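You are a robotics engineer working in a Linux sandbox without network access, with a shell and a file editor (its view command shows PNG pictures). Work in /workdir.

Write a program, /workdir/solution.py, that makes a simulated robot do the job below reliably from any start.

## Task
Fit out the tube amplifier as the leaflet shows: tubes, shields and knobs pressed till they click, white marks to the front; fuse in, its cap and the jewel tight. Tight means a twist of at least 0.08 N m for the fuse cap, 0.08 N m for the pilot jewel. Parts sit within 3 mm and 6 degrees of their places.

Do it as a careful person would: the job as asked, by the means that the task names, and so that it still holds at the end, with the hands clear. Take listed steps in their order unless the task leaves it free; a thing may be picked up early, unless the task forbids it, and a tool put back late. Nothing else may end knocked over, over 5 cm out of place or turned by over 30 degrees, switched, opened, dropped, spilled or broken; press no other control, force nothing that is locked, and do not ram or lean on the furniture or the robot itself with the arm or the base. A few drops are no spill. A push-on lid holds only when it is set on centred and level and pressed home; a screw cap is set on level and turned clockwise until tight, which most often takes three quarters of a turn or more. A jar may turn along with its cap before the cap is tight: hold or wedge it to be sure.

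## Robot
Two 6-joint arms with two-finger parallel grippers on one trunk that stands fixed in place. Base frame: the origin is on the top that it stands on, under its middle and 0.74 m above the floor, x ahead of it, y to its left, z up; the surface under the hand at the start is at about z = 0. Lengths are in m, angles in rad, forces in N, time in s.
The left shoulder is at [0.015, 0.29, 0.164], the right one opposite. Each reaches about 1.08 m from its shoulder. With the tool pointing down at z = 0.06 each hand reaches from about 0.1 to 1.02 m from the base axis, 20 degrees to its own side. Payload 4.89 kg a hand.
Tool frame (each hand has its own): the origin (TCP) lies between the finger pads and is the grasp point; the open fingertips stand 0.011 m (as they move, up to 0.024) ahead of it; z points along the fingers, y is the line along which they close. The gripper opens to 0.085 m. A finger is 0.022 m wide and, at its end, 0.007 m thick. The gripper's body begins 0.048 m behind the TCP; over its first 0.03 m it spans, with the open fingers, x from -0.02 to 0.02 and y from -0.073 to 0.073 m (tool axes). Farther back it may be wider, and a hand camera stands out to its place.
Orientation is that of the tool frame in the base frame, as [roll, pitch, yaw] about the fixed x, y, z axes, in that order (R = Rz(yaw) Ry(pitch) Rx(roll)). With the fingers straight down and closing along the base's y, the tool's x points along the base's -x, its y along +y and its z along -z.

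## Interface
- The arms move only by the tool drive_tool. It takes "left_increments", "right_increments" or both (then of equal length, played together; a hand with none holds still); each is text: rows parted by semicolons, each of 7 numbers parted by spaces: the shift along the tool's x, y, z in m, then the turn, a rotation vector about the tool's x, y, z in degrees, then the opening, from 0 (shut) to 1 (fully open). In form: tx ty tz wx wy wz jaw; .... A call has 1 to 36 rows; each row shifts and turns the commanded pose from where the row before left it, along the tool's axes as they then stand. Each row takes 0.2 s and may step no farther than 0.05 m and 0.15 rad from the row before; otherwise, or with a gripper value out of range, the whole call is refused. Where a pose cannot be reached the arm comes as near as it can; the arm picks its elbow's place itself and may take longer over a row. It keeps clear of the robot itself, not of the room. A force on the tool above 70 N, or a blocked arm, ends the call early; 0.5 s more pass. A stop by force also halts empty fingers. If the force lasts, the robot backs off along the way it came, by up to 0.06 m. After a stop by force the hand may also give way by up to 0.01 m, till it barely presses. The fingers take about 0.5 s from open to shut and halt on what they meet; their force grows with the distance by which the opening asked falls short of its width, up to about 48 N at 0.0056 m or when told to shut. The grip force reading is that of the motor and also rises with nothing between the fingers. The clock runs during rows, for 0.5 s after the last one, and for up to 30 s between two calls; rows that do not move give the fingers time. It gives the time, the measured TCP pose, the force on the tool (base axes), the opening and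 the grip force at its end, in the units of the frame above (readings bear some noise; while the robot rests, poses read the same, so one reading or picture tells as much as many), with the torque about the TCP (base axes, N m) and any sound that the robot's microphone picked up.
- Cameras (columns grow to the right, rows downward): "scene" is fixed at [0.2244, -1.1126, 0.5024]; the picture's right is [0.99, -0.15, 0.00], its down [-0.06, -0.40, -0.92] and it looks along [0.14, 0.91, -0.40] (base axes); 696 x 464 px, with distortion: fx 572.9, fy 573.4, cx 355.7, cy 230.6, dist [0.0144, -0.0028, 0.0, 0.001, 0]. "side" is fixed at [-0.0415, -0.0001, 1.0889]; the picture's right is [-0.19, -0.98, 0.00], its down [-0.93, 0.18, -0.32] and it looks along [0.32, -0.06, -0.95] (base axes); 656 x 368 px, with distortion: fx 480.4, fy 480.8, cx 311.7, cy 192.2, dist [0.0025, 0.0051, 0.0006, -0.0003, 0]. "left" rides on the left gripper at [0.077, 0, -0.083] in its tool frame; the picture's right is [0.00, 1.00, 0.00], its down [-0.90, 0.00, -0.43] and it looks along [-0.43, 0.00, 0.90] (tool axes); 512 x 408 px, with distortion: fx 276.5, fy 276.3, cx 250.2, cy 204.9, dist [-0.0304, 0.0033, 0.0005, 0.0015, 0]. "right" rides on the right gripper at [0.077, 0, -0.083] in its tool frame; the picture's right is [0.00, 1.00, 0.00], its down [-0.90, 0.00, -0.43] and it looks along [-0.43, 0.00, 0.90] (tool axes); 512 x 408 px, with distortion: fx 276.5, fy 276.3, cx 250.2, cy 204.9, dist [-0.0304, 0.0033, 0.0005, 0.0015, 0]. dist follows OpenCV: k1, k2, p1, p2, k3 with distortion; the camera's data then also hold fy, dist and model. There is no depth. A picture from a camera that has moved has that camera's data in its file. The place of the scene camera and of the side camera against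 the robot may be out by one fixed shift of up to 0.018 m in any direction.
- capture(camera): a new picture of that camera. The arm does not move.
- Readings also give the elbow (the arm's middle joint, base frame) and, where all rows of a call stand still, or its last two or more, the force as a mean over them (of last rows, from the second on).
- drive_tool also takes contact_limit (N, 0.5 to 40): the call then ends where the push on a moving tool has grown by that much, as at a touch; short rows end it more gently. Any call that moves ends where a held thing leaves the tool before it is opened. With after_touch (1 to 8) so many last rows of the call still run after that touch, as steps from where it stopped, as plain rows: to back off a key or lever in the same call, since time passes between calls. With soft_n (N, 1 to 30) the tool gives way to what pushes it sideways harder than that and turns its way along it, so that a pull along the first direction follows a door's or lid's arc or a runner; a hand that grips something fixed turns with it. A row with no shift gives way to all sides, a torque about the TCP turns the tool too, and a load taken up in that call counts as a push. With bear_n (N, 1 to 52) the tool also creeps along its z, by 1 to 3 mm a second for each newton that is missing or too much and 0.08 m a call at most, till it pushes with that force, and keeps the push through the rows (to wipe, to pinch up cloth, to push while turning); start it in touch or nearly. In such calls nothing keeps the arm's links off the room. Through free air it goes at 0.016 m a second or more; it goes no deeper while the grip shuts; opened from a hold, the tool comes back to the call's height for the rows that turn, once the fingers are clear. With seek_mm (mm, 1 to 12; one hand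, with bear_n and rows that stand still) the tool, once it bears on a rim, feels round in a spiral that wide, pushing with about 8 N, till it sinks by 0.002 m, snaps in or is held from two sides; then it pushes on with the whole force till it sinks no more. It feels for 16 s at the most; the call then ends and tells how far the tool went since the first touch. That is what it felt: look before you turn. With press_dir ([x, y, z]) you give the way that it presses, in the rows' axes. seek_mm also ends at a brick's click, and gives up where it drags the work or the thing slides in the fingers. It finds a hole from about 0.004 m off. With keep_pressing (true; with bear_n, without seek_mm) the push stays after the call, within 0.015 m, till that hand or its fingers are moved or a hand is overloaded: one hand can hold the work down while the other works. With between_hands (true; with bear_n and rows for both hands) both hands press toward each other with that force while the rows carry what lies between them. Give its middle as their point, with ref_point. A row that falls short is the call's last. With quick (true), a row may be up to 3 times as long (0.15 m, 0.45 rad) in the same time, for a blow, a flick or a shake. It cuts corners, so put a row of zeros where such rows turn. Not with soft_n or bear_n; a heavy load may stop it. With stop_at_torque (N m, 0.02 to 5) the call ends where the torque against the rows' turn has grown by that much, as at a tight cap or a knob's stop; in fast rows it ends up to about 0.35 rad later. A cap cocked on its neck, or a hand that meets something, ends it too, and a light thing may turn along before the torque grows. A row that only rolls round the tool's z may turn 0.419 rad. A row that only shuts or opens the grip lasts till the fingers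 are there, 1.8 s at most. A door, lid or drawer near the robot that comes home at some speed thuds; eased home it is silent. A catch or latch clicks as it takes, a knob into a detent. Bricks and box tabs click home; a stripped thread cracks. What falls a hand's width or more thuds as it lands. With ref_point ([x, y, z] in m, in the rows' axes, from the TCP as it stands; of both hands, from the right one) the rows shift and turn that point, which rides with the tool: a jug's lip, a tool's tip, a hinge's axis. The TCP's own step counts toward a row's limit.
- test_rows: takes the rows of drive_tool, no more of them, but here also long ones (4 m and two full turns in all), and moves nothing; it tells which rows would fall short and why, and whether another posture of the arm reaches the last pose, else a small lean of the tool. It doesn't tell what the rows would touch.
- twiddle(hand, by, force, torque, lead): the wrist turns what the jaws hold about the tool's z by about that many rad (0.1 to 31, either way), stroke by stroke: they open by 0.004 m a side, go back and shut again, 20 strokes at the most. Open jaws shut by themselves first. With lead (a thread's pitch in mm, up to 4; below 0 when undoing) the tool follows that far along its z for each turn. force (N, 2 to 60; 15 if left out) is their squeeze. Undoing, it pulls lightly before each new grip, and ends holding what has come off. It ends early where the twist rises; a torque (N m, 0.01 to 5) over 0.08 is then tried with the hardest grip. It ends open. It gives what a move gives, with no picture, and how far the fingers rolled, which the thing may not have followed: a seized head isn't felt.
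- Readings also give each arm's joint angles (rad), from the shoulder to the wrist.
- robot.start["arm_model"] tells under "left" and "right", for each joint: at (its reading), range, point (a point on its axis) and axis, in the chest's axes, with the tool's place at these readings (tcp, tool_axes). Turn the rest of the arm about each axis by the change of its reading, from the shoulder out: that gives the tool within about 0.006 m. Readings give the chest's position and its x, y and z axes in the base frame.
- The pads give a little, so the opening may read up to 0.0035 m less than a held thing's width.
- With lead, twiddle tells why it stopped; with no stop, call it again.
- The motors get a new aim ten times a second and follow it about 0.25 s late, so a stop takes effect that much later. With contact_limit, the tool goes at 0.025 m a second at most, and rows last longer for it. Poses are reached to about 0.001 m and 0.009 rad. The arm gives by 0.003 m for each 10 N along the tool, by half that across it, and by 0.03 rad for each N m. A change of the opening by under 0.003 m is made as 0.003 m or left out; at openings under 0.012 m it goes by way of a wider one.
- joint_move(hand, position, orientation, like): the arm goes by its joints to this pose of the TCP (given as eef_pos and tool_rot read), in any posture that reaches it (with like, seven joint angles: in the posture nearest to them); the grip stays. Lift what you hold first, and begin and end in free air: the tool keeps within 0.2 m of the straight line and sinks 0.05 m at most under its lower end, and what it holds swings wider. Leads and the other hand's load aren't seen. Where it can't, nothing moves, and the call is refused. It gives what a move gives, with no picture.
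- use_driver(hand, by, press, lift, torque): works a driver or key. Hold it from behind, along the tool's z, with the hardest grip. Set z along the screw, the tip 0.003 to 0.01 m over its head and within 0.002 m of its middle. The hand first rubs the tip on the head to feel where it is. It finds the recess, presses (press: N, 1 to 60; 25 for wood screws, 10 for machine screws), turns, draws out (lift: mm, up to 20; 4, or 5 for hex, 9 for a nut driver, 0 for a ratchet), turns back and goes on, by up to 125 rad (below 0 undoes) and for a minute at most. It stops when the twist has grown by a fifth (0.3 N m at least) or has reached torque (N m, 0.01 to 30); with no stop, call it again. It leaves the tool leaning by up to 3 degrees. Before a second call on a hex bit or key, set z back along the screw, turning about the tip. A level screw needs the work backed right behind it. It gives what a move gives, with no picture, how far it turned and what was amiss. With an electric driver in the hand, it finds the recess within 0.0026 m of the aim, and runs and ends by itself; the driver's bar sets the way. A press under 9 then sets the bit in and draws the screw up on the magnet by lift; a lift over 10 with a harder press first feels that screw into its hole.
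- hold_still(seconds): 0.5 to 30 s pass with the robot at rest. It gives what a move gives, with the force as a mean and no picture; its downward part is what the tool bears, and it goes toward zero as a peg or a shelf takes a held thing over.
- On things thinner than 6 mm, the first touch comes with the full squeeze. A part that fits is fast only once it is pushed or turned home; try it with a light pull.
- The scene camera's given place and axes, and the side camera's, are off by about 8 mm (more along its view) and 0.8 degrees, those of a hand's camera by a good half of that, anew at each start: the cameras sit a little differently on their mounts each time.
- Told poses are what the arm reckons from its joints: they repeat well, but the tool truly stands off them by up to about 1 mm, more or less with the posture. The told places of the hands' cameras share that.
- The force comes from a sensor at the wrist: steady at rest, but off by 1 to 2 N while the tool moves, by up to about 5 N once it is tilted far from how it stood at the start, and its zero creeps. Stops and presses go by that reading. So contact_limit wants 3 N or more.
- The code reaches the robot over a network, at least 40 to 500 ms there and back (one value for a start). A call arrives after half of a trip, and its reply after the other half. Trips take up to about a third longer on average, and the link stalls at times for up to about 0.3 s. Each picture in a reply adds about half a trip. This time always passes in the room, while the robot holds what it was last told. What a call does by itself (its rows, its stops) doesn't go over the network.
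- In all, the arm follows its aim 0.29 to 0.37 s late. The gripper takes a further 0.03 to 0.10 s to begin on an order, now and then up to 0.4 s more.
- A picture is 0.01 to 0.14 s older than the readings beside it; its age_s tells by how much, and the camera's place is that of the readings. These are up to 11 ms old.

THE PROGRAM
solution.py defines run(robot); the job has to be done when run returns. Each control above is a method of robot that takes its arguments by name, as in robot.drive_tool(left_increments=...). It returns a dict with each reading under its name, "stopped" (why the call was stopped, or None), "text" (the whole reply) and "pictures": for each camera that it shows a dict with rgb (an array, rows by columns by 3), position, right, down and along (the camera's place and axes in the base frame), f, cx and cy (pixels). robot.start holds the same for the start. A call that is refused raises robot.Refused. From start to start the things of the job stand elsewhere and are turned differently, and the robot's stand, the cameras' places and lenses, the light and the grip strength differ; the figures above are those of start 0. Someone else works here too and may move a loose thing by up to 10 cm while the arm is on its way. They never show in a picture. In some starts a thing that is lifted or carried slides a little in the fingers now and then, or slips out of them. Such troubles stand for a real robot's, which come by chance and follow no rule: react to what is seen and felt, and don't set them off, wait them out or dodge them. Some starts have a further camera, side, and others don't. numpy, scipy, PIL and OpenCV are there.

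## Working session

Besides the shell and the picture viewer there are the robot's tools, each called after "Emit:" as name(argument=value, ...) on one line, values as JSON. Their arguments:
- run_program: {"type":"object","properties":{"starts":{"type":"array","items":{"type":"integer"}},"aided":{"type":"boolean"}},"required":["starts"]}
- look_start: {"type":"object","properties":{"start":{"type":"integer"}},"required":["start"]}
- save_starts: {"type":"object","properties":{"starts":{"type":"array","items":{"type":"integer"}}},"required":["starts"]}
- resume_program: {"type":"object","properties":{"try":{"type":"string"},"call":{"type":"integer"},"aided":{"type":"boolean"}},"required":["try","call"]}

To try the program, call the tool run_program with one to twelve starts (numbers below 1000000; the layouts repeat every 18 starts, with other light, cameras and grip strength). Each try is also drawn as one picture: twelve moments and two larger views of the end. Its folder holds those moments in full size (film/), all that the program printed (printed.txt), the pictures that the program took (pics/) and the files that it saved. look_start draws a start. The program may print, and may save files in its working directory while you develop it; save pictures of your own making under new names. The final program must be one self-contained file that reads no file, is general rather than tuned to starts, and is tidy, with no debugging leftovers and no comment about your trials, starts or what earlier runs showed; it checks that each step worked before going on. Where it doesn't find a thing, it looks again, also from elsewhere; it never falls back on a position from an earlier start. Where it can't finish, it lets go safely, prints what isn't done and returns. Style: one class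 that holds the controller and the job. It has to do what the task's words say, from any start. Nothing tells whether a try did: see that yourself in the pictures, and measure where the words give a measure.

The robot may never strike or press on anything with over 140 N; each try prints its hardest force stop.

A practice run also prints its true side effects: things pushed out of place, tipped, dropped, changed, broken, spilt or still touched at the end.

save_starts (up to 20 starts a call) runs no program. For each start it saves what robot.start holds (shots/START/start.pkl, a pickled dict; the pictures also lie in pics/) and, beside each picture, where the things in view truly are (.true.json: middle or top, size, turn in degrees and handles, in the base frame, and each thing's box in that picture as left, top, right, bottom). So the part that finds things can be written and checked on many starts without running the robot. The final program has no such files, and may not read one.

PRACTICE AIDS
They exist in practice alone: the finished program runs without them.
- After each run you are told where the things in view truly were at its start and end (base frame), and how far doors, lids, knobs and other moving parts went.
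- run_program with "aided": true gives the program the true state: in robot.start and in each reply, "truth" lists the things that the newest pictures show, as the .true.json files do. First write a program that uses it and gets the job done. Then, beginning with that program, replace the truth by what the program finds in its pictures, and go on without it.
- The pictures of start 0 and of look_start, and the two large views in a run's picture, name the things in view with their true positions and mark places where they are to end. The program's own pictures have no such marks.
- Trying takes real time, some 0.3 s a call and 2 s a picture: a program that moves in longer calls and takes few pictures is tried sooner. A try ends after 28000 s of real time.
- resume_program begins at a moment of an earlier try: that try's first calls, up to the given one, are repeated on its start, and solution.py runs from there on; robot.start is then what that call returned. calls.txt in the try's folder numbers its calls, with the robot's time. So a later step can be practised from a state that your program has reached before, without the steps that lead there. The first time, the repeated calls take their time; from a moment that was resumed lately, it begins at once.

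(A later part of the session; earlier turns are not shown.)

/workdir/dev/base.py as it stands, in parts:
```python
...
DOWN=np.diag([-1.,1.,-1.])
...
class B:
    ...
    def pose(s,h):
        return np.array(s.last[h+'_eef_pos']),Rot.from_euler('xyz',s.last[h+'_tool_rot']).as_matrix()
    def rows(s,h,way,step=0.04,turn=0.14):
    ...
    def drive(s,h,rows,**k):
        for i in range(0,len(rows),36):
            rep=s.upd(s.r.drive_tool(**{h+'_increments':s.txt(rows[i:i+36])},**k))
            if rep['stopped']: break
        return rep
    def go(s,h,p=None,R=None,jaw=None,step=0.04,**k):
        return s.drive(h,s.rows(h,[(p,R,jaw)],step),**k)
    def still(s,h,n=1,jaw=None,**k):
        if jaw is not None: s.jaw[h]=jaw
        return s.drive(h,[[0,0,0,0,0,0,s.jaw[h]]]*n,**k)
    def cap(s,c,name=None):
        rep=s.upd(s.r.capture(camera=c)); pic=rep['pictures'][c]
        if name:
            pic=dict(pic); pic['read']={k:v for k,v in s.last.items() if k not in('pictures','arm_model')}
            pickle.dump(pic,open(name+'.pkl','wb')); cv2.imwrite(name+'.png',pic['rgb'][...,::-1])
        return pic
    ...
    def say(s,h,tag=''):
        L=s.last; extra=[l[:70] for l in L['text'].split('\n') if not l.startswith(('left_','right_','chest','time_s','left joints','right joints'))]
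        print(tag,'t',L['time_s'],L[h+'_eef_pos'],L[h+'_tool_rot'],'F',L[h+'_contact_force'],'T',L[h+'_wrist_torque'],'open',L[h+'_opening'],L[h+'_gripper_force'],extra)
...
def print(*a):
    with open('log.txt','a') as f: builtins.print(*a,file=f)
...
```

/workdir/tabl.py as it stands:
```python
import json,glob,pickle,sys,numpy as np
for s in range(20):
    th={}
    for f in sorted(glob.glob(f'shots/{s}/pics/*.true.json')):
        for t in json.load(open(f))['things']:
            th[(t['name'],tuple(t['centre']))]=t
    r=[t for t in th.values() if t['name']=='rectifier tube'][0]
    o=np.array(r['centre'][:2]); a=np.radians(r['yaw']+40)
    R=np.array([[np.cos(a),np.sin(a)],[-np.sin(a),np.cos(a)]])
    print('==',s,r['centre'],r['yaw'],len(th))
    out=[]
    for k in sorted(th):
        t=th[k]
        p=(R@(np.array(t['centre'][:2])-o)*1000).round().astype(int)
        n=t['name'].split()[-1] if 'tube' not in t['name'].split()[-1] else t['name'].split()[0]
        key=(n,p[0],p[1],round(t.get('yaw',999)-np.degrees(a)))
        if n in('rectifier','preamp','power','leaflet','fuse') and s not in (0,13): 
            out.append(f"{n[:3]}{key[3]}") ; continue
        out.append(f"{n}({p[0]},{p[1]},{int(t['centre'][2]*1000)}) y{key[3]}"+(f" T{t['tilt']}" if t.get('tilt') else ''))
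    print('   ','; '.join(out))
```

```bash
cd /workdir
python3 dev/mont.py /tmp/m.png 2 1.3 shots/6/pics/*scene.png shots/15/pics/*scene.png shots/6/pics/*side.png shots/15/pics/*side.png; ls shots/*/pics | grep -c side.png; cat dev/mont.py; python3 tabl.py | cut -c1-230
```

```text
20
import sys,cv2,numpy as np
out,cols,scale=sys.argv[1],int(sys.argv[2]),float(sys.argv[3]); ims=[]
for f in sys.argv[4:]:
    crop=None
    if '@' in f: f,c=f.split('@'); crop=[int(v) for v in c.split(',')]
    im=cv2.imread(f)
    if crop: im=im[crop[1]:crop[3],crop[0]:crop[2]]
    if scale<0: im=im[::-1,::-1]
    im=cv2.resize(im,None,fx=abs(scale),fy=abs(scale),interpolation=cv2.INTER_CUBIC)
    cv2.putText(im,f.split('/')[-1][:-4],(3,12),0,0.45,(0,255,255),1); ims.append(im)
H=max(i.shape[0] for i in ims);W=max(i.shape[1] for i in ims)
ims=[cv2.copyMakeBorder(i,0,H-i.shape[0],0,W-i.shape[1],0) for i in ims]
while len(ims)%cols: ims.append(ims[0]*0)
cv2.imwrite(out,np.vstack([np.hstack(ims[i:i+cols]) for i in range(0,len(ims),cols)]))
== 0 [0.31, 0.205, 0.052] -40.0 16
    knob(-72,-605,22) y-110; knob(-35,-530,22) y-55; knob(-11,-605,22) y-20; knob(50,-605,22) y-140; leaflet(325,-695,133) y-90; cap(105,-635,25) y-93; jewel(193,-574,23) y-120; power(65,0,60) y-65; power(130,0,60) y-150; preamp(0
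== 1 [0.26, 0.305, 0.052] -40.0 16
    knob(-72,-605,22) y-110; knob(-36,-548,22) y-95; knob(-11,-605,22) y-20; knob(65,-596,22) y-146; cap(193,-676,10) y4 T89; fus-90; jewel(114,-651,23) y-43; pow-65; pow-150; pre-90; pre-90; pre-90; rec-40; shield(33,-530,40) y-9
== 2 [0.26, 0.255, 0.052] -40.0 16
    knob(-72,-605,22) y-110; knob(-35,-530,22) y-55; knob(-11,-605,22) y-20; knob(64,-623,22) y-68; lea-90; cap(150,-635,25) y-124; jewel(197,-599,23) y-69; pow-65; pow-150; pre-90; pre-90; pre-90; rec-40; shield(33,-530,40) y-90;
== 3 [0.26, 0.305, 0.052] -40.0 16
    knob(-72,-605,22) y-110; knob(-42,-546,22) y81; knob(-11,-605,22) y-20; knob(44,-623,22) y-37; cap(88,-677,10) y176 T89; fus-90; jewel(184,-600,23) y40; pow-65; pow-150; pre-90; pre-90; pre-90; rec-40; shield(33,-530,40) y-90;
== 4 [0.31, 0.255, 0.052] -40.0 16
    knob(-72,-605,22) y-110; knob(-35,-530,22) y-55; knob(-11,-605,22) y-20; knob(50,-605,22) y-140; lea-90; cap(194,-644,25) y-123; jewel(70,-649,23) y-1; pow-65; pow-150; pre-90; pre-90; pre-90; rec-40; shield(33,-530,40) y-90; 
== 5 [0.26, 0.305, 0.052] -40.0 16
    knob(-72,-605,22) y-110; knob(-48,-516,22) y-52; knob(-11,-605,22) y-20; knob(50,-605,22) y-140; lea-90; cap(183,-653,25) y88; jewel(109,-587,23) y-64; pow-65; pow-150; pre-90; pre-90; pre-90; rec-40; shield(33,-530,40) y-90; 
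== 6 [0.26, 0.355, 0.052] -40.0 16
    knob(-72,-618,22) y-64; knob(-35,-530,22) y-55; knob(-11,-605,22) y-20; knob(50,-605,22) y-140; lea-90; cap(92,-580,25) y-91; jewel(148,-689,11) y180 T165; pow-65; pow-150; pre-90; pre-90; pre-90; rec-40; shield(52,-537,27) y0
== 7 [0.26, 0.305, 0.052] -40.0 16
    knob(-72,-605,22) y-110; knob(-35,-530,22) y-55; knob(-11,-605,22) y-20; knob(50,-605,22) y-140; lea-89; cap(107,-605,25) y-90; jewel(69,-653,23) y-111; pow-65; pow-150; pre-90; pre-90; pre-90; rec-40; shield(33,-530,40) y-90;
== 8 [0.31, 0.255, 0.052] -40.0 16
    knob(-74,-617,22) y-38; knob(-43,-511,22) y29; knob(-11,-605,22) y-20; knob(50,-605,22) y-140; lea-90; cap(53,-650,25) y18; jewel(93,-714,10) y3 T90; pow-65; pow-150; pre-90; pre-90; pre-90; rec-40; shield(33,-530,40) y-90; sh
== 9 [0.26, 0.305, 0.052] -40.0 16
    knob(-72,-605,22) y-110; knob(-35,-530,22) y-55; knob(-11,-605,22) y-20; knob(50,-605,22) y-140; lea-90; cap(154,-570,25) y-179; jewel(117,-699,11) y31 T165; pow-65; pow-150; pre-90; pre-90; pre-90; rec-40; shield(41,-537,27) 
== 10 [0.26, 0.355, 0.052] -40.0 16
    knob(-72,-605,22) y-110; knob(-50,-521,22) y95; knob(-11,-605,22) y-20; knob(66,-596,22) y68; lea-90; cap(162,-680,10) y-4 T89; jewel(154,-583,23) y-72; pow-65; pow-150; pre-90; pre-90; pre-90; rec-40; shield(33,-530,40) y-90;
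== 11 [0.26, 0.305, 0.052] -40.0 16
    knob(-72,-605,22) y-110; knob(-20,-525,22) y13; knob(-11,-605,22) y-20; knob(50,-605,22) y-140; lea-90; cap(193,-643,25) y100; jewel(138,-720,10) y-5 T90; pow-65; pow-150; pre-90; pre-90; pre-90; rec-40; shield(33,-530,40) y-9
== 12 [0.31, 0.405, 0.052] -40.0 16
    knob(-72,-605,22) y-110; knob(-35,-530,22) y-55; knob(-11,-605,22) y-20; knob(64,-596,22) y-111; cap(202,-638,25) y124; fus-90; jewel(130,-711,10) y168 T90; pow-65; pow-150; pre-90; pre-90; pre-90; rec-40; shield(33,-530,40) y
== 13 [0.26, 0.205, 0.052] -40.0 16
    knob(-72,-605,22) y-110; knob(-16,-544,22) y-59; knob(-11,-605,22) y-20; knob(50,-605,22) y-140; cap(72,-684,10) y174 T90; jewel(205,-589,23) y93; power(65,0,60) y-65; power(130,0,60) y-150; preamp(0,-70,40) y-90; preamp(65,-7
== 14 [0.26, 0.305, 0.052] -40.0 16
    knob(-72,-605,22) y-110; knob(-35,-530,22) y-55; knob(-11,-605,22) y-20; knob(50,-605,22) y-140; lea-90; cap(107,-605,25) y-90; jewel(121,-649,23) y37; pow-65; pow-150; pre-90; pre-90; pre-90; rec-40; shield(27,-543,27) y-85 T
== 15 [0.31, 0.405, 0.052] -40.0 16
    knob(-72,-605,22) y-110; knob(-35,-530,22) y-55; knob(-11,-605,22) y-20; knob(50,-605,22) y-140; lea-90; cap(127,-633,25) y-67; jewel(78,-701,10) y80 T90; pow-65; pow-150; pre-90; pre-90; pre-90; rec-40; shield(19,-541,27) y89
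== 16 [0.31, 0.355, 0.052] -40.0 16
    knob(-72,-605,22) y-110; knob(-52,-540,22) y175; knob(-11,-605,22) y-20; knob(50,-605,22) y-140; cap(107,-631,25) y114; fus-90; jewel(140,-573,23) y177; pow-65; pow-150; pre-90; pre-90; pre-90; rec-40; shield(33,-530,40) y-90;
== 17 [0.31, 0.255, 0.052] -40.0 16
    knob(-72,-605,22) y-110; knob(-35,-530,22) y-55; knob(-11,-605,22) y-20; knob(50,-605,22) y-140; cap(184,-585,25) y65; fus-90; jewel(56,-652,23) y161; pow-65; pow-150; pre-90; pre-90; pre-90; rec-40; shield(33,-530,40) y-90; s
== 18 [0.31, 0.205, 0.052] -40.0 16
    knob(-72,-605,22) y-110; knob(-35,-530,22) y-55; knob(-11,-605,22) y-20; knob(50,-605,22) y-140; lea-90; cap(105,-635,25) y-93; jewel(193,-574,23) y-120; pow-65; pow-150; pre-90; pre-90; pre-90; rec-40; shield(44,-521,27) y53 
== 19 [0.26, 0.305, 0.052] -40.0 16
    knob(-72,-605,22) y-110; knob(-36,-548,22) y-95; knob(-11,-605,22) y-20; knob(65,-596,22) y-146; cap(193,-676,10) y4 T89; fus-90; jewel(114,-651,23) y-44; pow-65; pow-150; pre-90; pre-90; pre-90; rec-40; shield(33,-530,40) y-9
```

View /tmp/m.png

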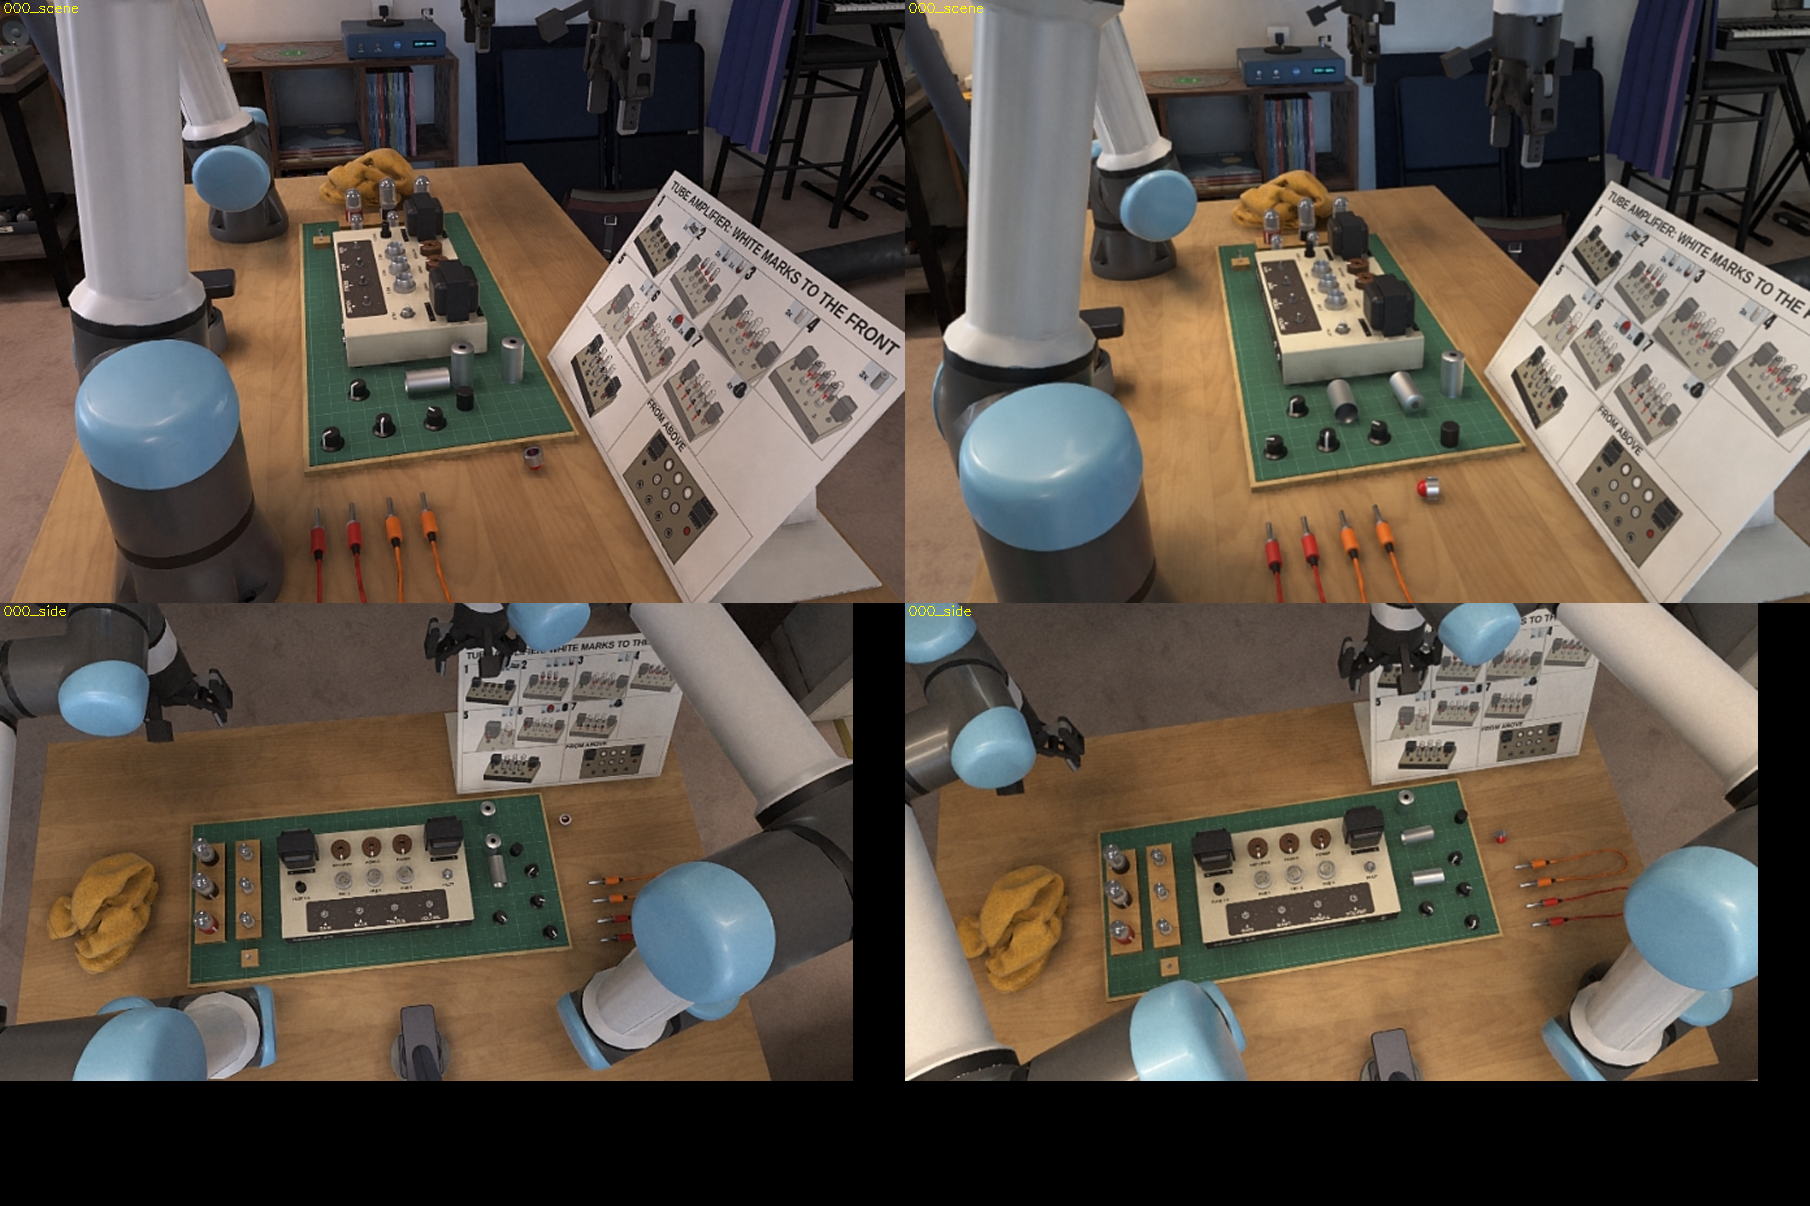

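```bash
cd /workdir; ls runs/003_start0/*.png runs/004_start7/*.png runs/005_start7/*.png runs/010_start7/*.png | sed 's/runs\///' | tr '\n' ' '; cat dev/vis.py; cat dev/ba.py; python3 - <<'EOF'
import json,glob
for s in (0,18,1,19,6,15,13,14,12,9,2):
    d=json.load(open(glob.glob(f'shots/{s}/pics/*side*.true.json')[0]))
    d=d if isinstance(d,list) else d.get('things',d)
    o=[t for t in d if t['name']=='rectifier tube'][0]['centre']
    print(s,[(round((t['centre'][0]-o[0])*1000),round((t['centre'][1]-o[1])*1000),t['yaw'],t['tilt']) for t in d if t['name']=='tube shield'])
print(d[0]); print([t['name'] for t in d])
EOF
```

```text
003_start0/amp.png 003_start0/amp0.png 003_start0/amp1.png 003_start0/amp2.png 003_start0/film.png 003_start0/leaf0.png 003_start0/leaf1.png 003_start0/leaf10.png 003_start0/leaf11.png 003_start0/leaf2.png 003_start0/leaf3.png 003_start0/leaf4.png 003_start0/leaf5.png 003_start0/leaf6.png 003_start0/leaf7.png 003_start0/leaf8.png 003_start0/leaf9.png 003_start0/leaf_all.png 003_start0/parts.png 003_start0/parts2.png 003_start0/tubes.png 003_start0/tubes2.png 003_start0/tubes3.png 004_start7/film.png 004_start7/hand_front.png 004_start7/hand_front0.png 004_start7/hand_front40.png 004_start7/hand_side.png 004_start7/left0.png 004_start7/left1.png 004_start7/left10.png 004_start7/left11.png 004_start7/left2.png 004_start7/left3.png 004_start7/left4.png 004_start7/left5.png 004_start7/left6.png 004_start7/left7.png 004_start7/left8.png 004_start7/left9.png 004_start7/right0.png 004_start7/right1.png 004_start7/right10.png 004_start7/right11.png 004_start7/right2.png 004_start7/right3.png 004_start7/right4.png 004_start7/right5.png 004_start7/right6.png 004_start7/right7.png 004_start7/right8.png 004_start7/right9.png 004_start7/shut.png 005_start7/done0.png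 005_start7/done1.png 005_start7/done2.png 005_start7/done3.png 005_start7/done4.png 005_start7/done5.png 005_start7/done6.png 005_start7/done7.png 005_start7/film.png 005_start7/held0.png 005_start7/held1.png 005_start7/held2.png 005_start7/held3.png 005_start7/held4.png 005_start7/held5.png 005_start7/held6.png 005_start7/held7.png 005_start7/hover0.png 005_start7/hover1.png 005_start7/hover2.png 005_start7/hover3.png 005_start7/hover4.png 005_start7/hover5.png 005_start7/hover6.png 005_start7/hover7.png 005_start7/pre0.png 005_start7/pre1.png 005_start7/pre2.png 005_start7/pre3.png 005_start7/pre4.png 005_start7/pre5.png 005_start7/pre6.png 005_start7/pre7.png 010_start7/film.png 010_start7/hover0.png 010_start7/hover1.png 010_start7/hover2.png 010_start7/hover3.png 010_start7/hover4.png 010_start7/hover5.png 010_start7/hover6.png 010_start7/hover7.png 010_start7/hover8.png 010_start7/pre0.png 010_start7/pre1.png 010_start7/pre2.png 010_start7/pre3.png 010_start7/pre4.png 010_start7/pre5.png 010_start7/pre6.png 010_start7/pre7.png 010_start7/pre8.png import numpy as np, cv2, pickle
from scipy.spatial.transform import Rotation as Rot
from scipy.optimize import least_squares
class V:
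    def __init__(s,pic,d=np.zeros(6)):
        if isinstance(pic,str): pic=pickle.load(open(pic,'rb'))
        s.pic=pic; s.rgb=pic['rgb']; s.p0=np.array(pic['position'],float)
        s.R0=Rot.from_matrix(np.array([pic['right'],pic['down'],pic['along']]).T).as_matrix(); s.set(d)
    def set(s,d):
        s.p=s.p0+s.R0@d[:3]; s.R=s.R0@Rot.from_rotvec(d[3:6]).as_matrix(); s.fs=1+(d[6] if len(d)>6 else 0); return s
    def proj(s,P):
        c=(np.asarray(P)-s.p)@s.R; z=np.maximum(c[...,2],1e-3); x=c[...,0]/z; y=c[...,1]/z
        k1,k2,p1,p2,k3=s.pic['dist']; r=np.minimum(x*x+y*y,3); g=1+k1*r+k2*r*r
        return np.stack([s.fs*s.pic['f']*(x*g+2*p1*x*y+p2*(r+2*x*x))+s.pic['cx'],s.fs*s.pic['fy']*(y*g+p1*(r+2*y*y)+2*p2*x*y)+s.pic['cy']],-1)
    def ray(s,uv):
        K=np.array([[s.fs*s.pic['f'],0,s.pic['cx']],[0,s.fs*s.pic['fy'],s.pic['cy']],[0,0,1]])
        n=cv2.undistortPoints(np.array(uv,float).reshape(-1,1,2),K,np.array(s.pic['dist'],float)).reshape(-1,2)
        d=np.c_[n,np.ones(len(n))]@s.R.T; return d/np.linalg.norm(d,axis=1)[:,None]
    def onz(s,uv,z):
        d=s.ray(uv); return s.p+d*((z-s.p[2])/d[:,2])[:,None]
    def grid(s,c,hx,hy,res,z):
        xs=c[0]+hx-np.arange(round(2*hx/res)+1)*res; ys=c[1]+hy-np.arange(round(2*hy/res)+1)*res
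        X,Y=np.meshgrid(xs,ys,indexing='ij'); return np.stack([X,Y,X*0+z],-1)
    def top(s,c,hx,hy,res,z):
        uv=s.proj(s.grid(c,hx,hy,res,z)).astype(np.float32)
        return cv2.remap(s.rgb,uv[...,0],uv[...,1],cv2.INTER_CUBIC)
from vis import *
import sys
run=sys.argv[1]; A=np.array([float(sys.argv[2]),float(sys.argv[3])])
out={}
for h in('left','right'):
    vs=[V(f'{run}/{h}{k}.pkl') for k in range(12)]
    d=np.zeros(6); z=0.062; res=0.0005
    for it,srch in enumerate((30,8,4)):
        tops=[cv2.GaussianBlur(cv2.cvtColor(v.set(d).top(A,0.13,0.2,res,z),cv2.COLOR_RGB2GRAY).astype(np.float32),(0,0),1.0) for v in vs]
        G=vs[0].grid(A,0.13,0.2,res,z)
        if it==2: cv2.imwrite(f'/workdir/pics/top_{h}.png',vs[1].top(A,0.11,0.19,0.00025,z)[...,::-1])
        pts=[(-0.086,y) for y in(-0.096,-0.032,0.032,0.096)]+[(-0.028,y) for y in(-0.135,-0.058,0,0.058,0.135)]+[(-0.088,0.125),(-0.088,-0.125),(-0.09,0.167),(-0.09,-0.167),(-0.04,0.124),(-0.04,-0.124)]
        obs=[];r=18
        for j,(x,y) in enumerate(pts):
            i0,j0=round((0.13-x)/res),round((0.2-y)/res)
            T=tops[1][i0-r:i0+r+1,j0-r-6:j0+r+7]
            for k,t in enumerate(tops):
                W=t[i0-r-srch:i0+r+srch+1,j0-r-6-srch:j0+r+7+srch]
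                m=cv2.matchTemplate(W,T,cv2.TM_CCOEFF_NORMED); a,b=np.unravel_index(m.argmax(),m.shape)
                if m.max()<0.85 or min(a,b)==0 or max(a,b)==2*srch: continue
                da=0.5*(m[a-1,b]-m[a+1,b])/(m[a-1,b]-2*m[a,b]+m[a+1,b]); db=0.5*(m[a,b-1]-m[a,b+1])/(m[a,b-1]-2*m[a,b]+m[a,b+1])
                P=G[i0,j0]-[(a+da-srch)*res,(b+db-srch)*res,0]
                obs.append((j,k,*vs[k].proj(P)))
        obs=np.array(obs); J=obs[:,0].astype(int);K=obs[:,1].astype(int)
        def f(x,use,nf=6):
            P=np.c_[x[8:].reshape(-1,2),np.full(len(pts),x[7])]
            return np.concatenate([(vs[k].set(x[:nf]).proj(P[J[K==k]])-obs[K==k,2:]).ravel() for k in use])
        x0=np.r_[d,0,z,(np.array(pts)+A).ravel()]
        s=least_squares(f,x0,args=(range(12),),loss='soft_l1',f_scale=0.5,x_scale=0.001); d=s.x[:6]; z=s.x[7]
        print(h,it,len(obs),'rms',np.sqrt(np.mean(s.fun**2)).round(3),(d[:3]*1000).round(2),np.degrees(d[3:]).round(3),'z',round(z*1000,2))
    print(' per view',[f(s.x,[k]).reshape(-1,2).mean(0).round(2).tolist() for k in range(12)])
    for use,nf in((range(12),7),([1,3,6,0],6),([1,3,6,11,8],6),([1,2,7,0,8],6),([1,4,5,8],6)):
        s=least_squares(f,x0,args=(use,nf),loss='soft_l1',f_scale=0.5,x_scale=0.001)
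        print('  ',list(use),np.sqrt(np.mean(s.fun**2)).round(3),(s.x[:3]*1000).round(2),np.degrees(s.x[3:6]).round(3),s.x[6].round(4),'z',round(s.x[7]*1000,2))
    out[h]=d
pickle.dump(out,open(f'{run}/mount.pkl','wb'))
0 [(165, -530, -90.0, 0), (99, -530, -90.0, 0), (44, -521, 53.0, 90)]
18 [(165, -530, -90.0, 0), (99, -530, -90.0, 0), (44, -521, 53.0, 90)]
1 [(162, -545, -42.0, 90), (99, -530, -90.0, 0), (33, -530, -90.0, 0)]
19 [(162, -545, -42.0, 90), (99, -530, -90.0, 0), (33, -530, -90.0, 0)]
6 [(165, -530, -90.0, 0), (99, -530, -90.0, 0), (52, -537, 0.0, 90)]
15 [(165, -530, -90.0, 0), (102, -543, -86.0, 90), (19, -541, 89.0, 90)]
13 [(165, -530, -90.0, 0), (110, -547, -66.0, 90), (33, -530, -90.0, 0)]
14 [(165, -530, -90.0, 0), (99, -530, -90.0, 0), (27, -543, -85.0, 90)]
12 [(182, -549, 73.0, 90), (99, -530, -90.0, 0), (33, -530, -90.0, 0)]
9 [(165, -530, -90.0, 0), (99, -530, -90.0, 0), (41, -537, -42.0, 90)]
2 [(164, -547, 104.0, 90), (99, -530, -90.0, 0), (33, -530, -90.0, 0)]
{'name': 'rectifier tube', 'centre': [0.26, 0.255, 0.052], 'size': [0.033, 0.033, 0.076], 'yaw': -40.0, 'tilt': 0, 'foot_top_z': [0.015, 0.09], 'box': [234, 69, 247, 95]}
['rectifier tube', 'power tube', 'power tube', 'preamp tube', 'tube shield', 'preamp tube', 'tube shield', 'preamp tube', 'tube shield', 'fuse cap', 'pilot jewel', 'amplifier knob', 'amplifier knob', 'amplifier knob', 'amplifier knob', 'amplifier leaflet']
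```

```bash
cd /workdir; r=runs/003_start0; python3 dev/mont.py /tmp/m.png 3 -1.25 $r/amp.png $r/parts.png $r/parts2.png $r/tubes.png $r/tubes2.png $r/tubes3.png;  r=runs/005_start7; python3 dev/mont.py /tmp/m2.png 4 -0.95 $r/pre0.png $r/pre1.png $r/pre3.png $r/pre4.png $r/held0.png $r/held3.png $r/held5.png $r/held6.png $r/pre5.png $r/pre6.png $r/pre7.png $r/done7.png
```

```text
(no output)
```

View /tmp/m.png

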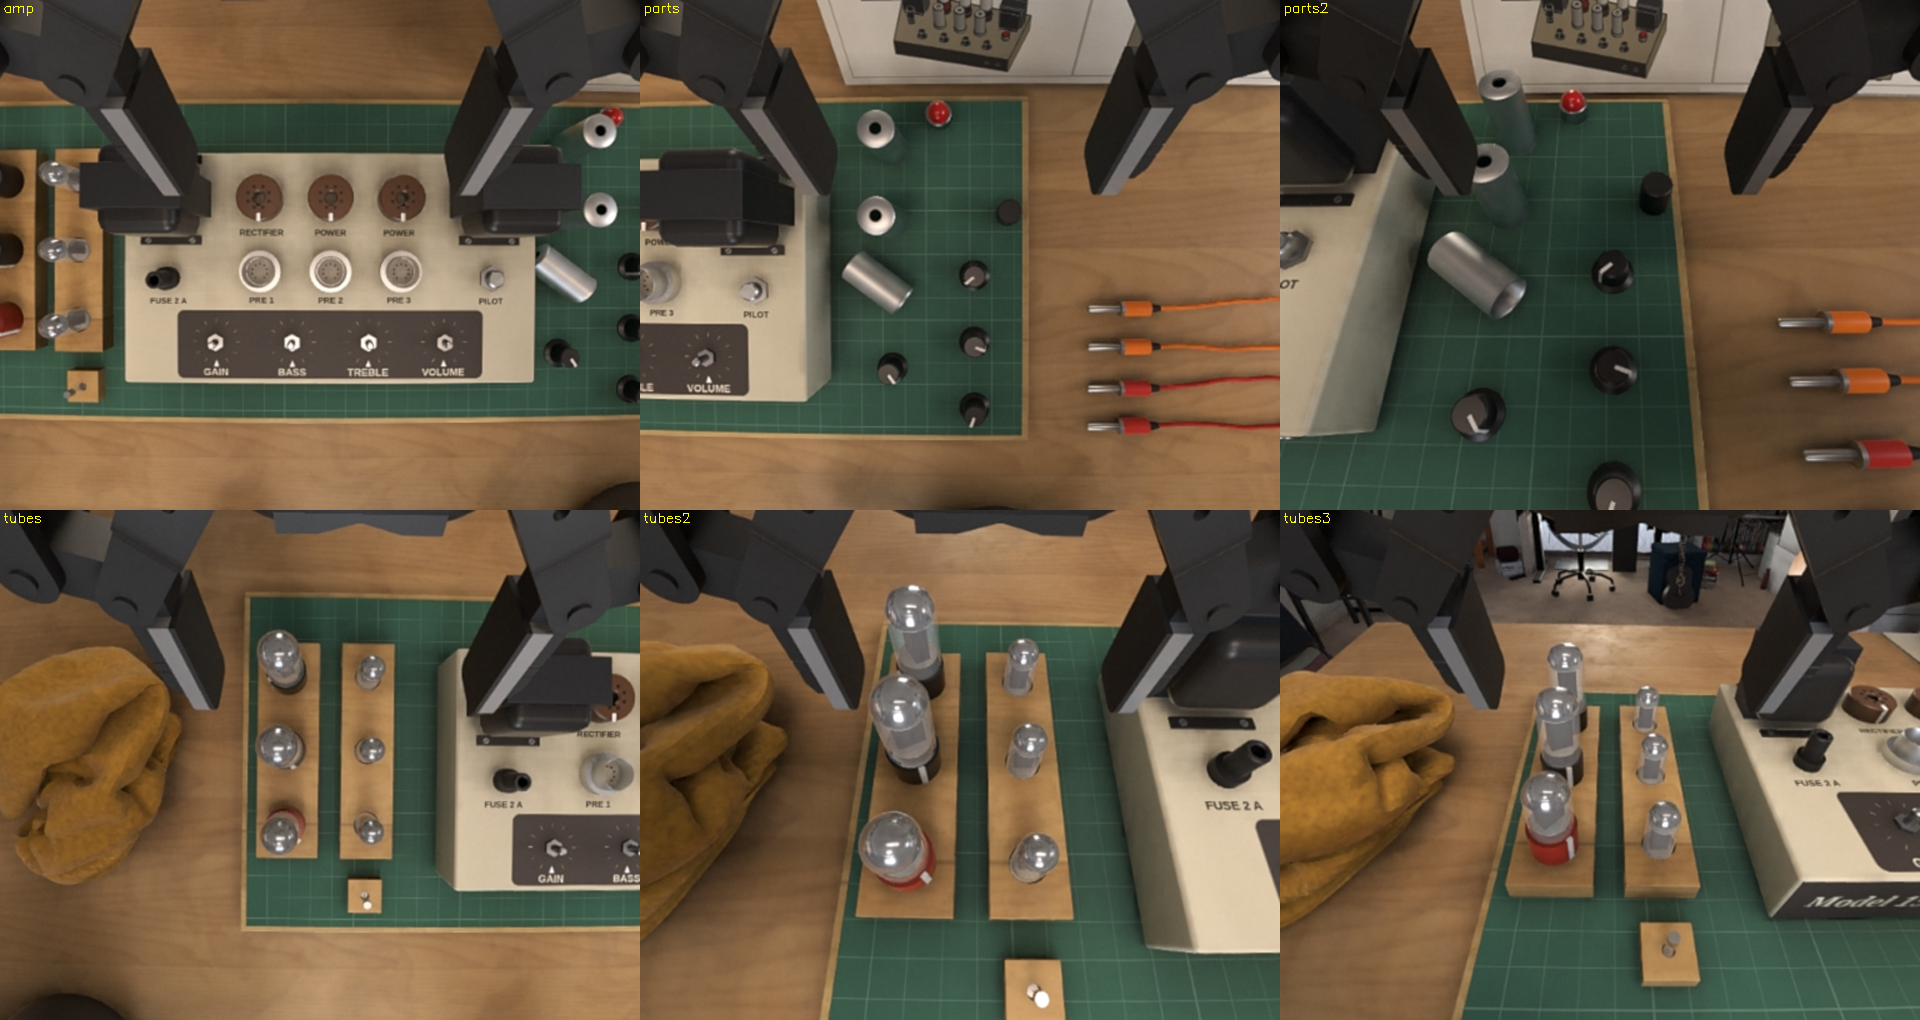

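View /tmp/m2.png

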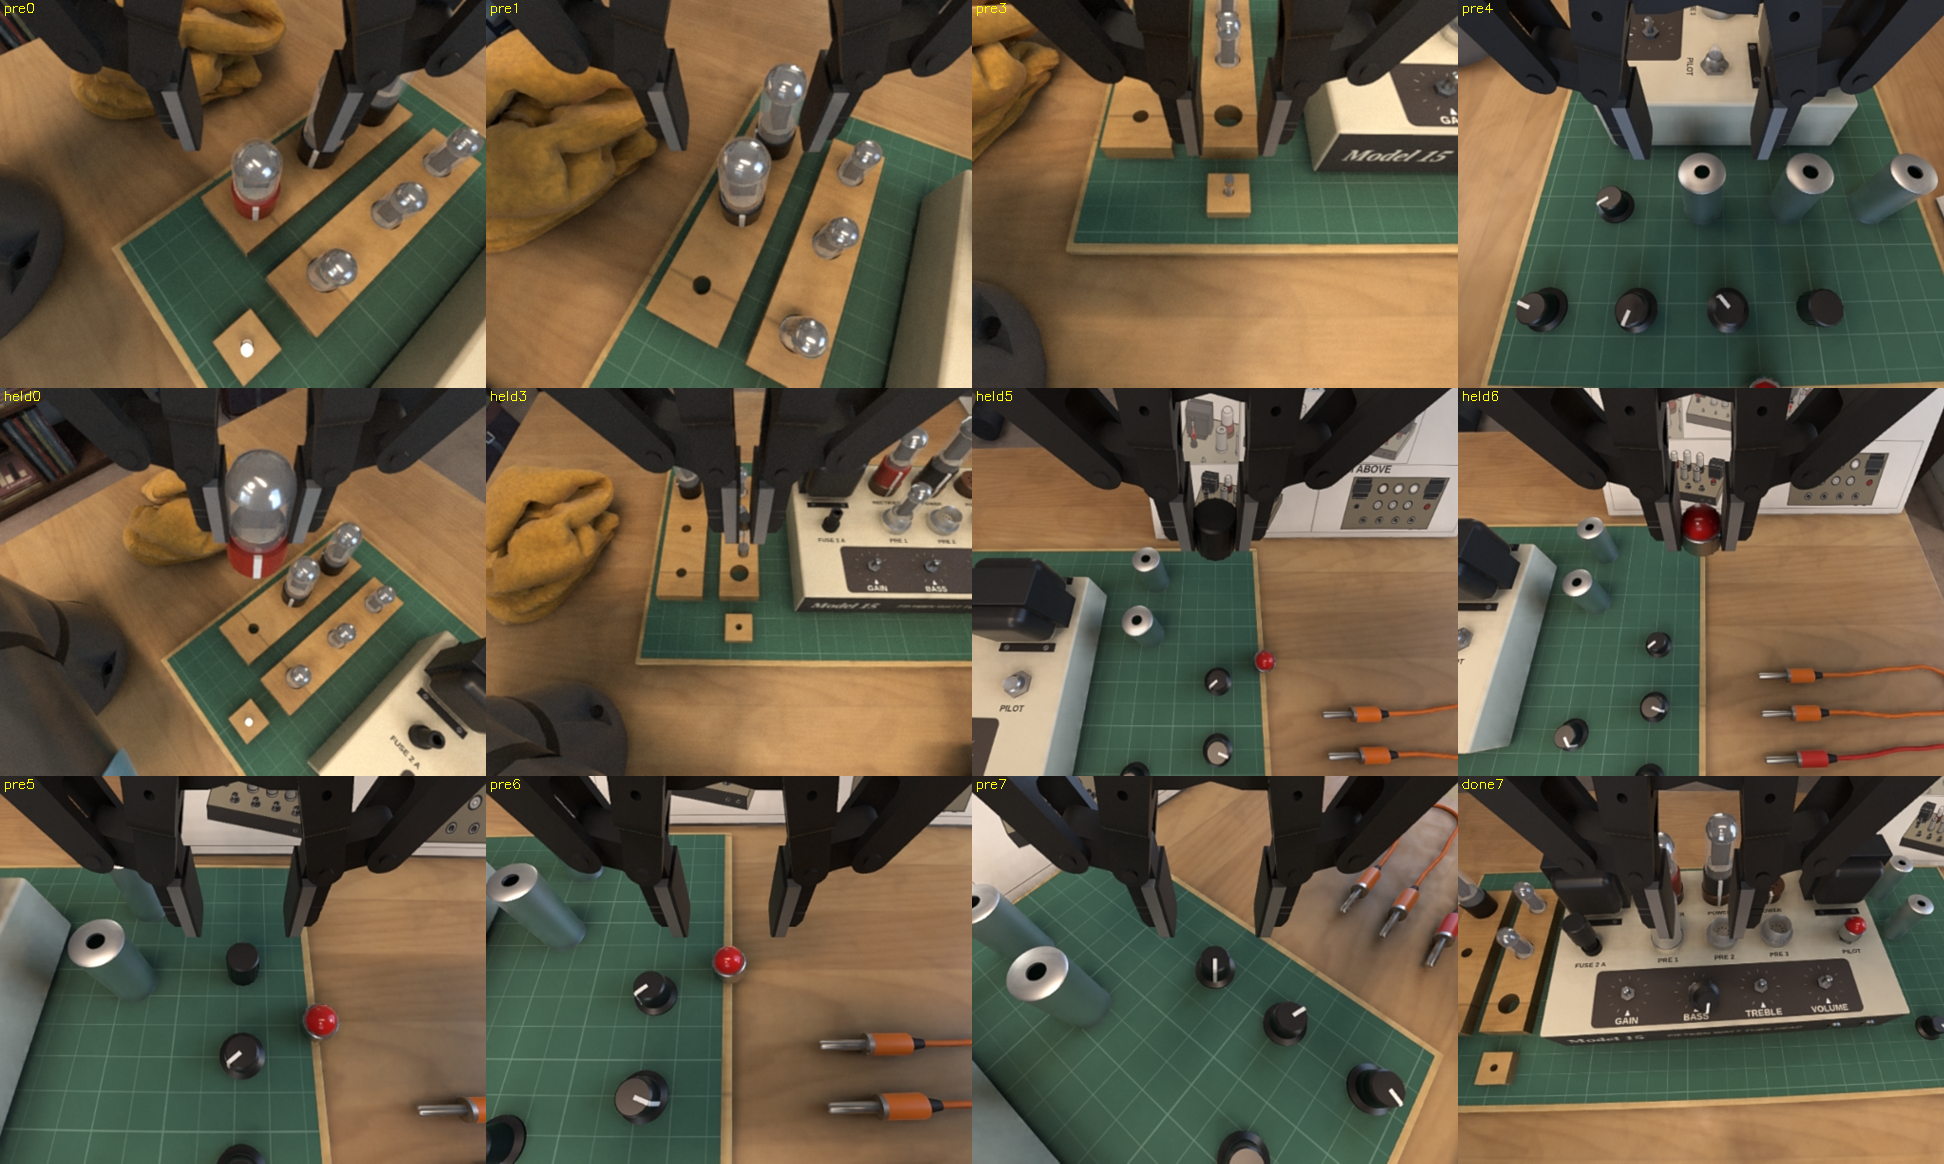

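```bash
cd /workdir; cat > dev/e10.py <<'EOF'
def run(robot):
    b=B(robot); T0=robot.start['truth']
    o=np.array([t for t in T0 if t['name']=='rectifier tube'][0]['centre'])*[1,1,0]
    A=o+[0.05,-0.305,0]; Z=0.22; print('o',o,list(robot.start['pictures']))
    known=[dict(t) for t in T0]
    def see(cam,tag,skip=None):
        b.cap(cam)
        for t in b.last['truth']:
            same=[k for k in known if k['name']==t['name']]
            if not same: known.append(dict(t)); continue
            if t['name']==skip and t['centre'][2]>0.12: continue
            k=min(same,key=lambda k:np.linalg.norm(np.subtract(k['centre'],t['centre'])))
            d=np.linalg.norm(np.subtract(k['centre'],t['centre']))
            if d>0.004:
                print('  CHANGED',tag,t['name'],k['centre'],k['yaw'],k['tilt'],'->',t['centre'],t['yaw'],t['tilt']); k.update(t)
        return b.last['truth']
    def near(ts,name,c):
        ts=[t for t in ts if t['name']==name]
        return min(ts,key=lambda t:np.linalg.norm(np.subtract(t['centre'],c))) if ts else None
    def park(h):
        sg=1 if h=='left' else -1; p,R=b.pose(h); b.drive(h,b.rows(h,[([p[0],p[1],0.38],DOWN,1),([0.45,sg*0.62,0.38],DOWN,1)]))
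    park('left'); park('right')
    jobs=[('left','rectifier tube',o+[0,0,.052],.028,.03),('left','power tube',o+[.065,0,.06],.035,.03),('left','preamp tube',o+[0,-.07,.04],.022,.021),('left','preamp tube',o+[.13,-.07,.04],.022,.021),
          ('right','tube shield',o+[.033,-.53,.04],.028,.03),('right','tube shield',o+[.099,-.53,.04],.028,.03),('right','fuse cap',o+[.12,-.63,.02],.019,.021),('right','pilot jewel',o+[.12,-.63,.02],.016,.021),('right','amplifier knob',o+[.05,-.605,.02],.019,.021)]
    last='left'
    for h,name,c,dz,w in jobs:
        if h!=last: park(last); last=h
        t=near(known,name,c)
        if t['tilt']>10: continue
        c=np.array(t['centre']); R=DOWN if h=='left' or name!='tube shield' else DOWN
        def over(c,z,jaw=None):
            p,_=b.pose(h); return b.drive(h,b.rows(h,[([p[0],p[1],Z],None,None),([c[0],c[1],Z],R,jaw),([c[0],c[1],z],R,None)]))
        for tries in range(2):
            over(c,c[2]+dz+0.06,(w+0.02)/0.085); t=near(see(h,'hover '+name),name,c)
            moved=np.linalg.norm(np.subtract(t['centre'],c))>0.004; c=np.array(t['centre'])
            if not moved: break
        b.go(h,c+[0,0,dz],R,step=0.012); b.still(h,1,0); p0=b.pose(h)[0]; w0=b.last[h+'_opening']
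        if w0<w-0.004:
            b.say(h,' MISSED '+name); b.still(h,2,0.6); b.go(h,c+[0,0,0.15],R); see(h,'missed'); continue
        b.go(h,c+[0,0,dz+0.03],R,step=0.01); lost=False
        for tag,q in (('out',A+[-0.02,0,0]),('back',c)):
            r=b.last if b.last['stopped'] else over(q,Z)
            if r['stopped'] or b.last[h+'_opening']<w-0.004:
                b.say(h,' STOP '+name+' '+tag); print(r['text'][-400:]); b.still(h,5); see('side' if 'side' in robot.start['pictures'] else 'scene','lost'); b.cap(h,'lost%d'%len(known)); lost=True; break
            t=near(see(h,tag+' '+name,name),name,b.pose(h)[0]); d=(np.array(t['centre'])-b.pose(h)[0]-(c-p0))*1000
            print(name,tag,'t',b.last['time_s'],'shift',d.round(1),'yaw',t['yaw'],'tilt',t['tilt'],w0,b.last[h+'_opening'])
        if lost: b.still(h,2,0.6); continue
        b.go(h,c+[0,0,dz+0.02],R,step=0.03); b.go(h,c+[0,0,dz-0.003],R,step=0.004,contact_limit=4); b.still(h,2,(w+0.012)/0.085); b.go(h,c+[0,0,dz+0.05],R)
EOF
cat dev/base.py dev/e10.py > solution.py
```

```text
(no output)
```

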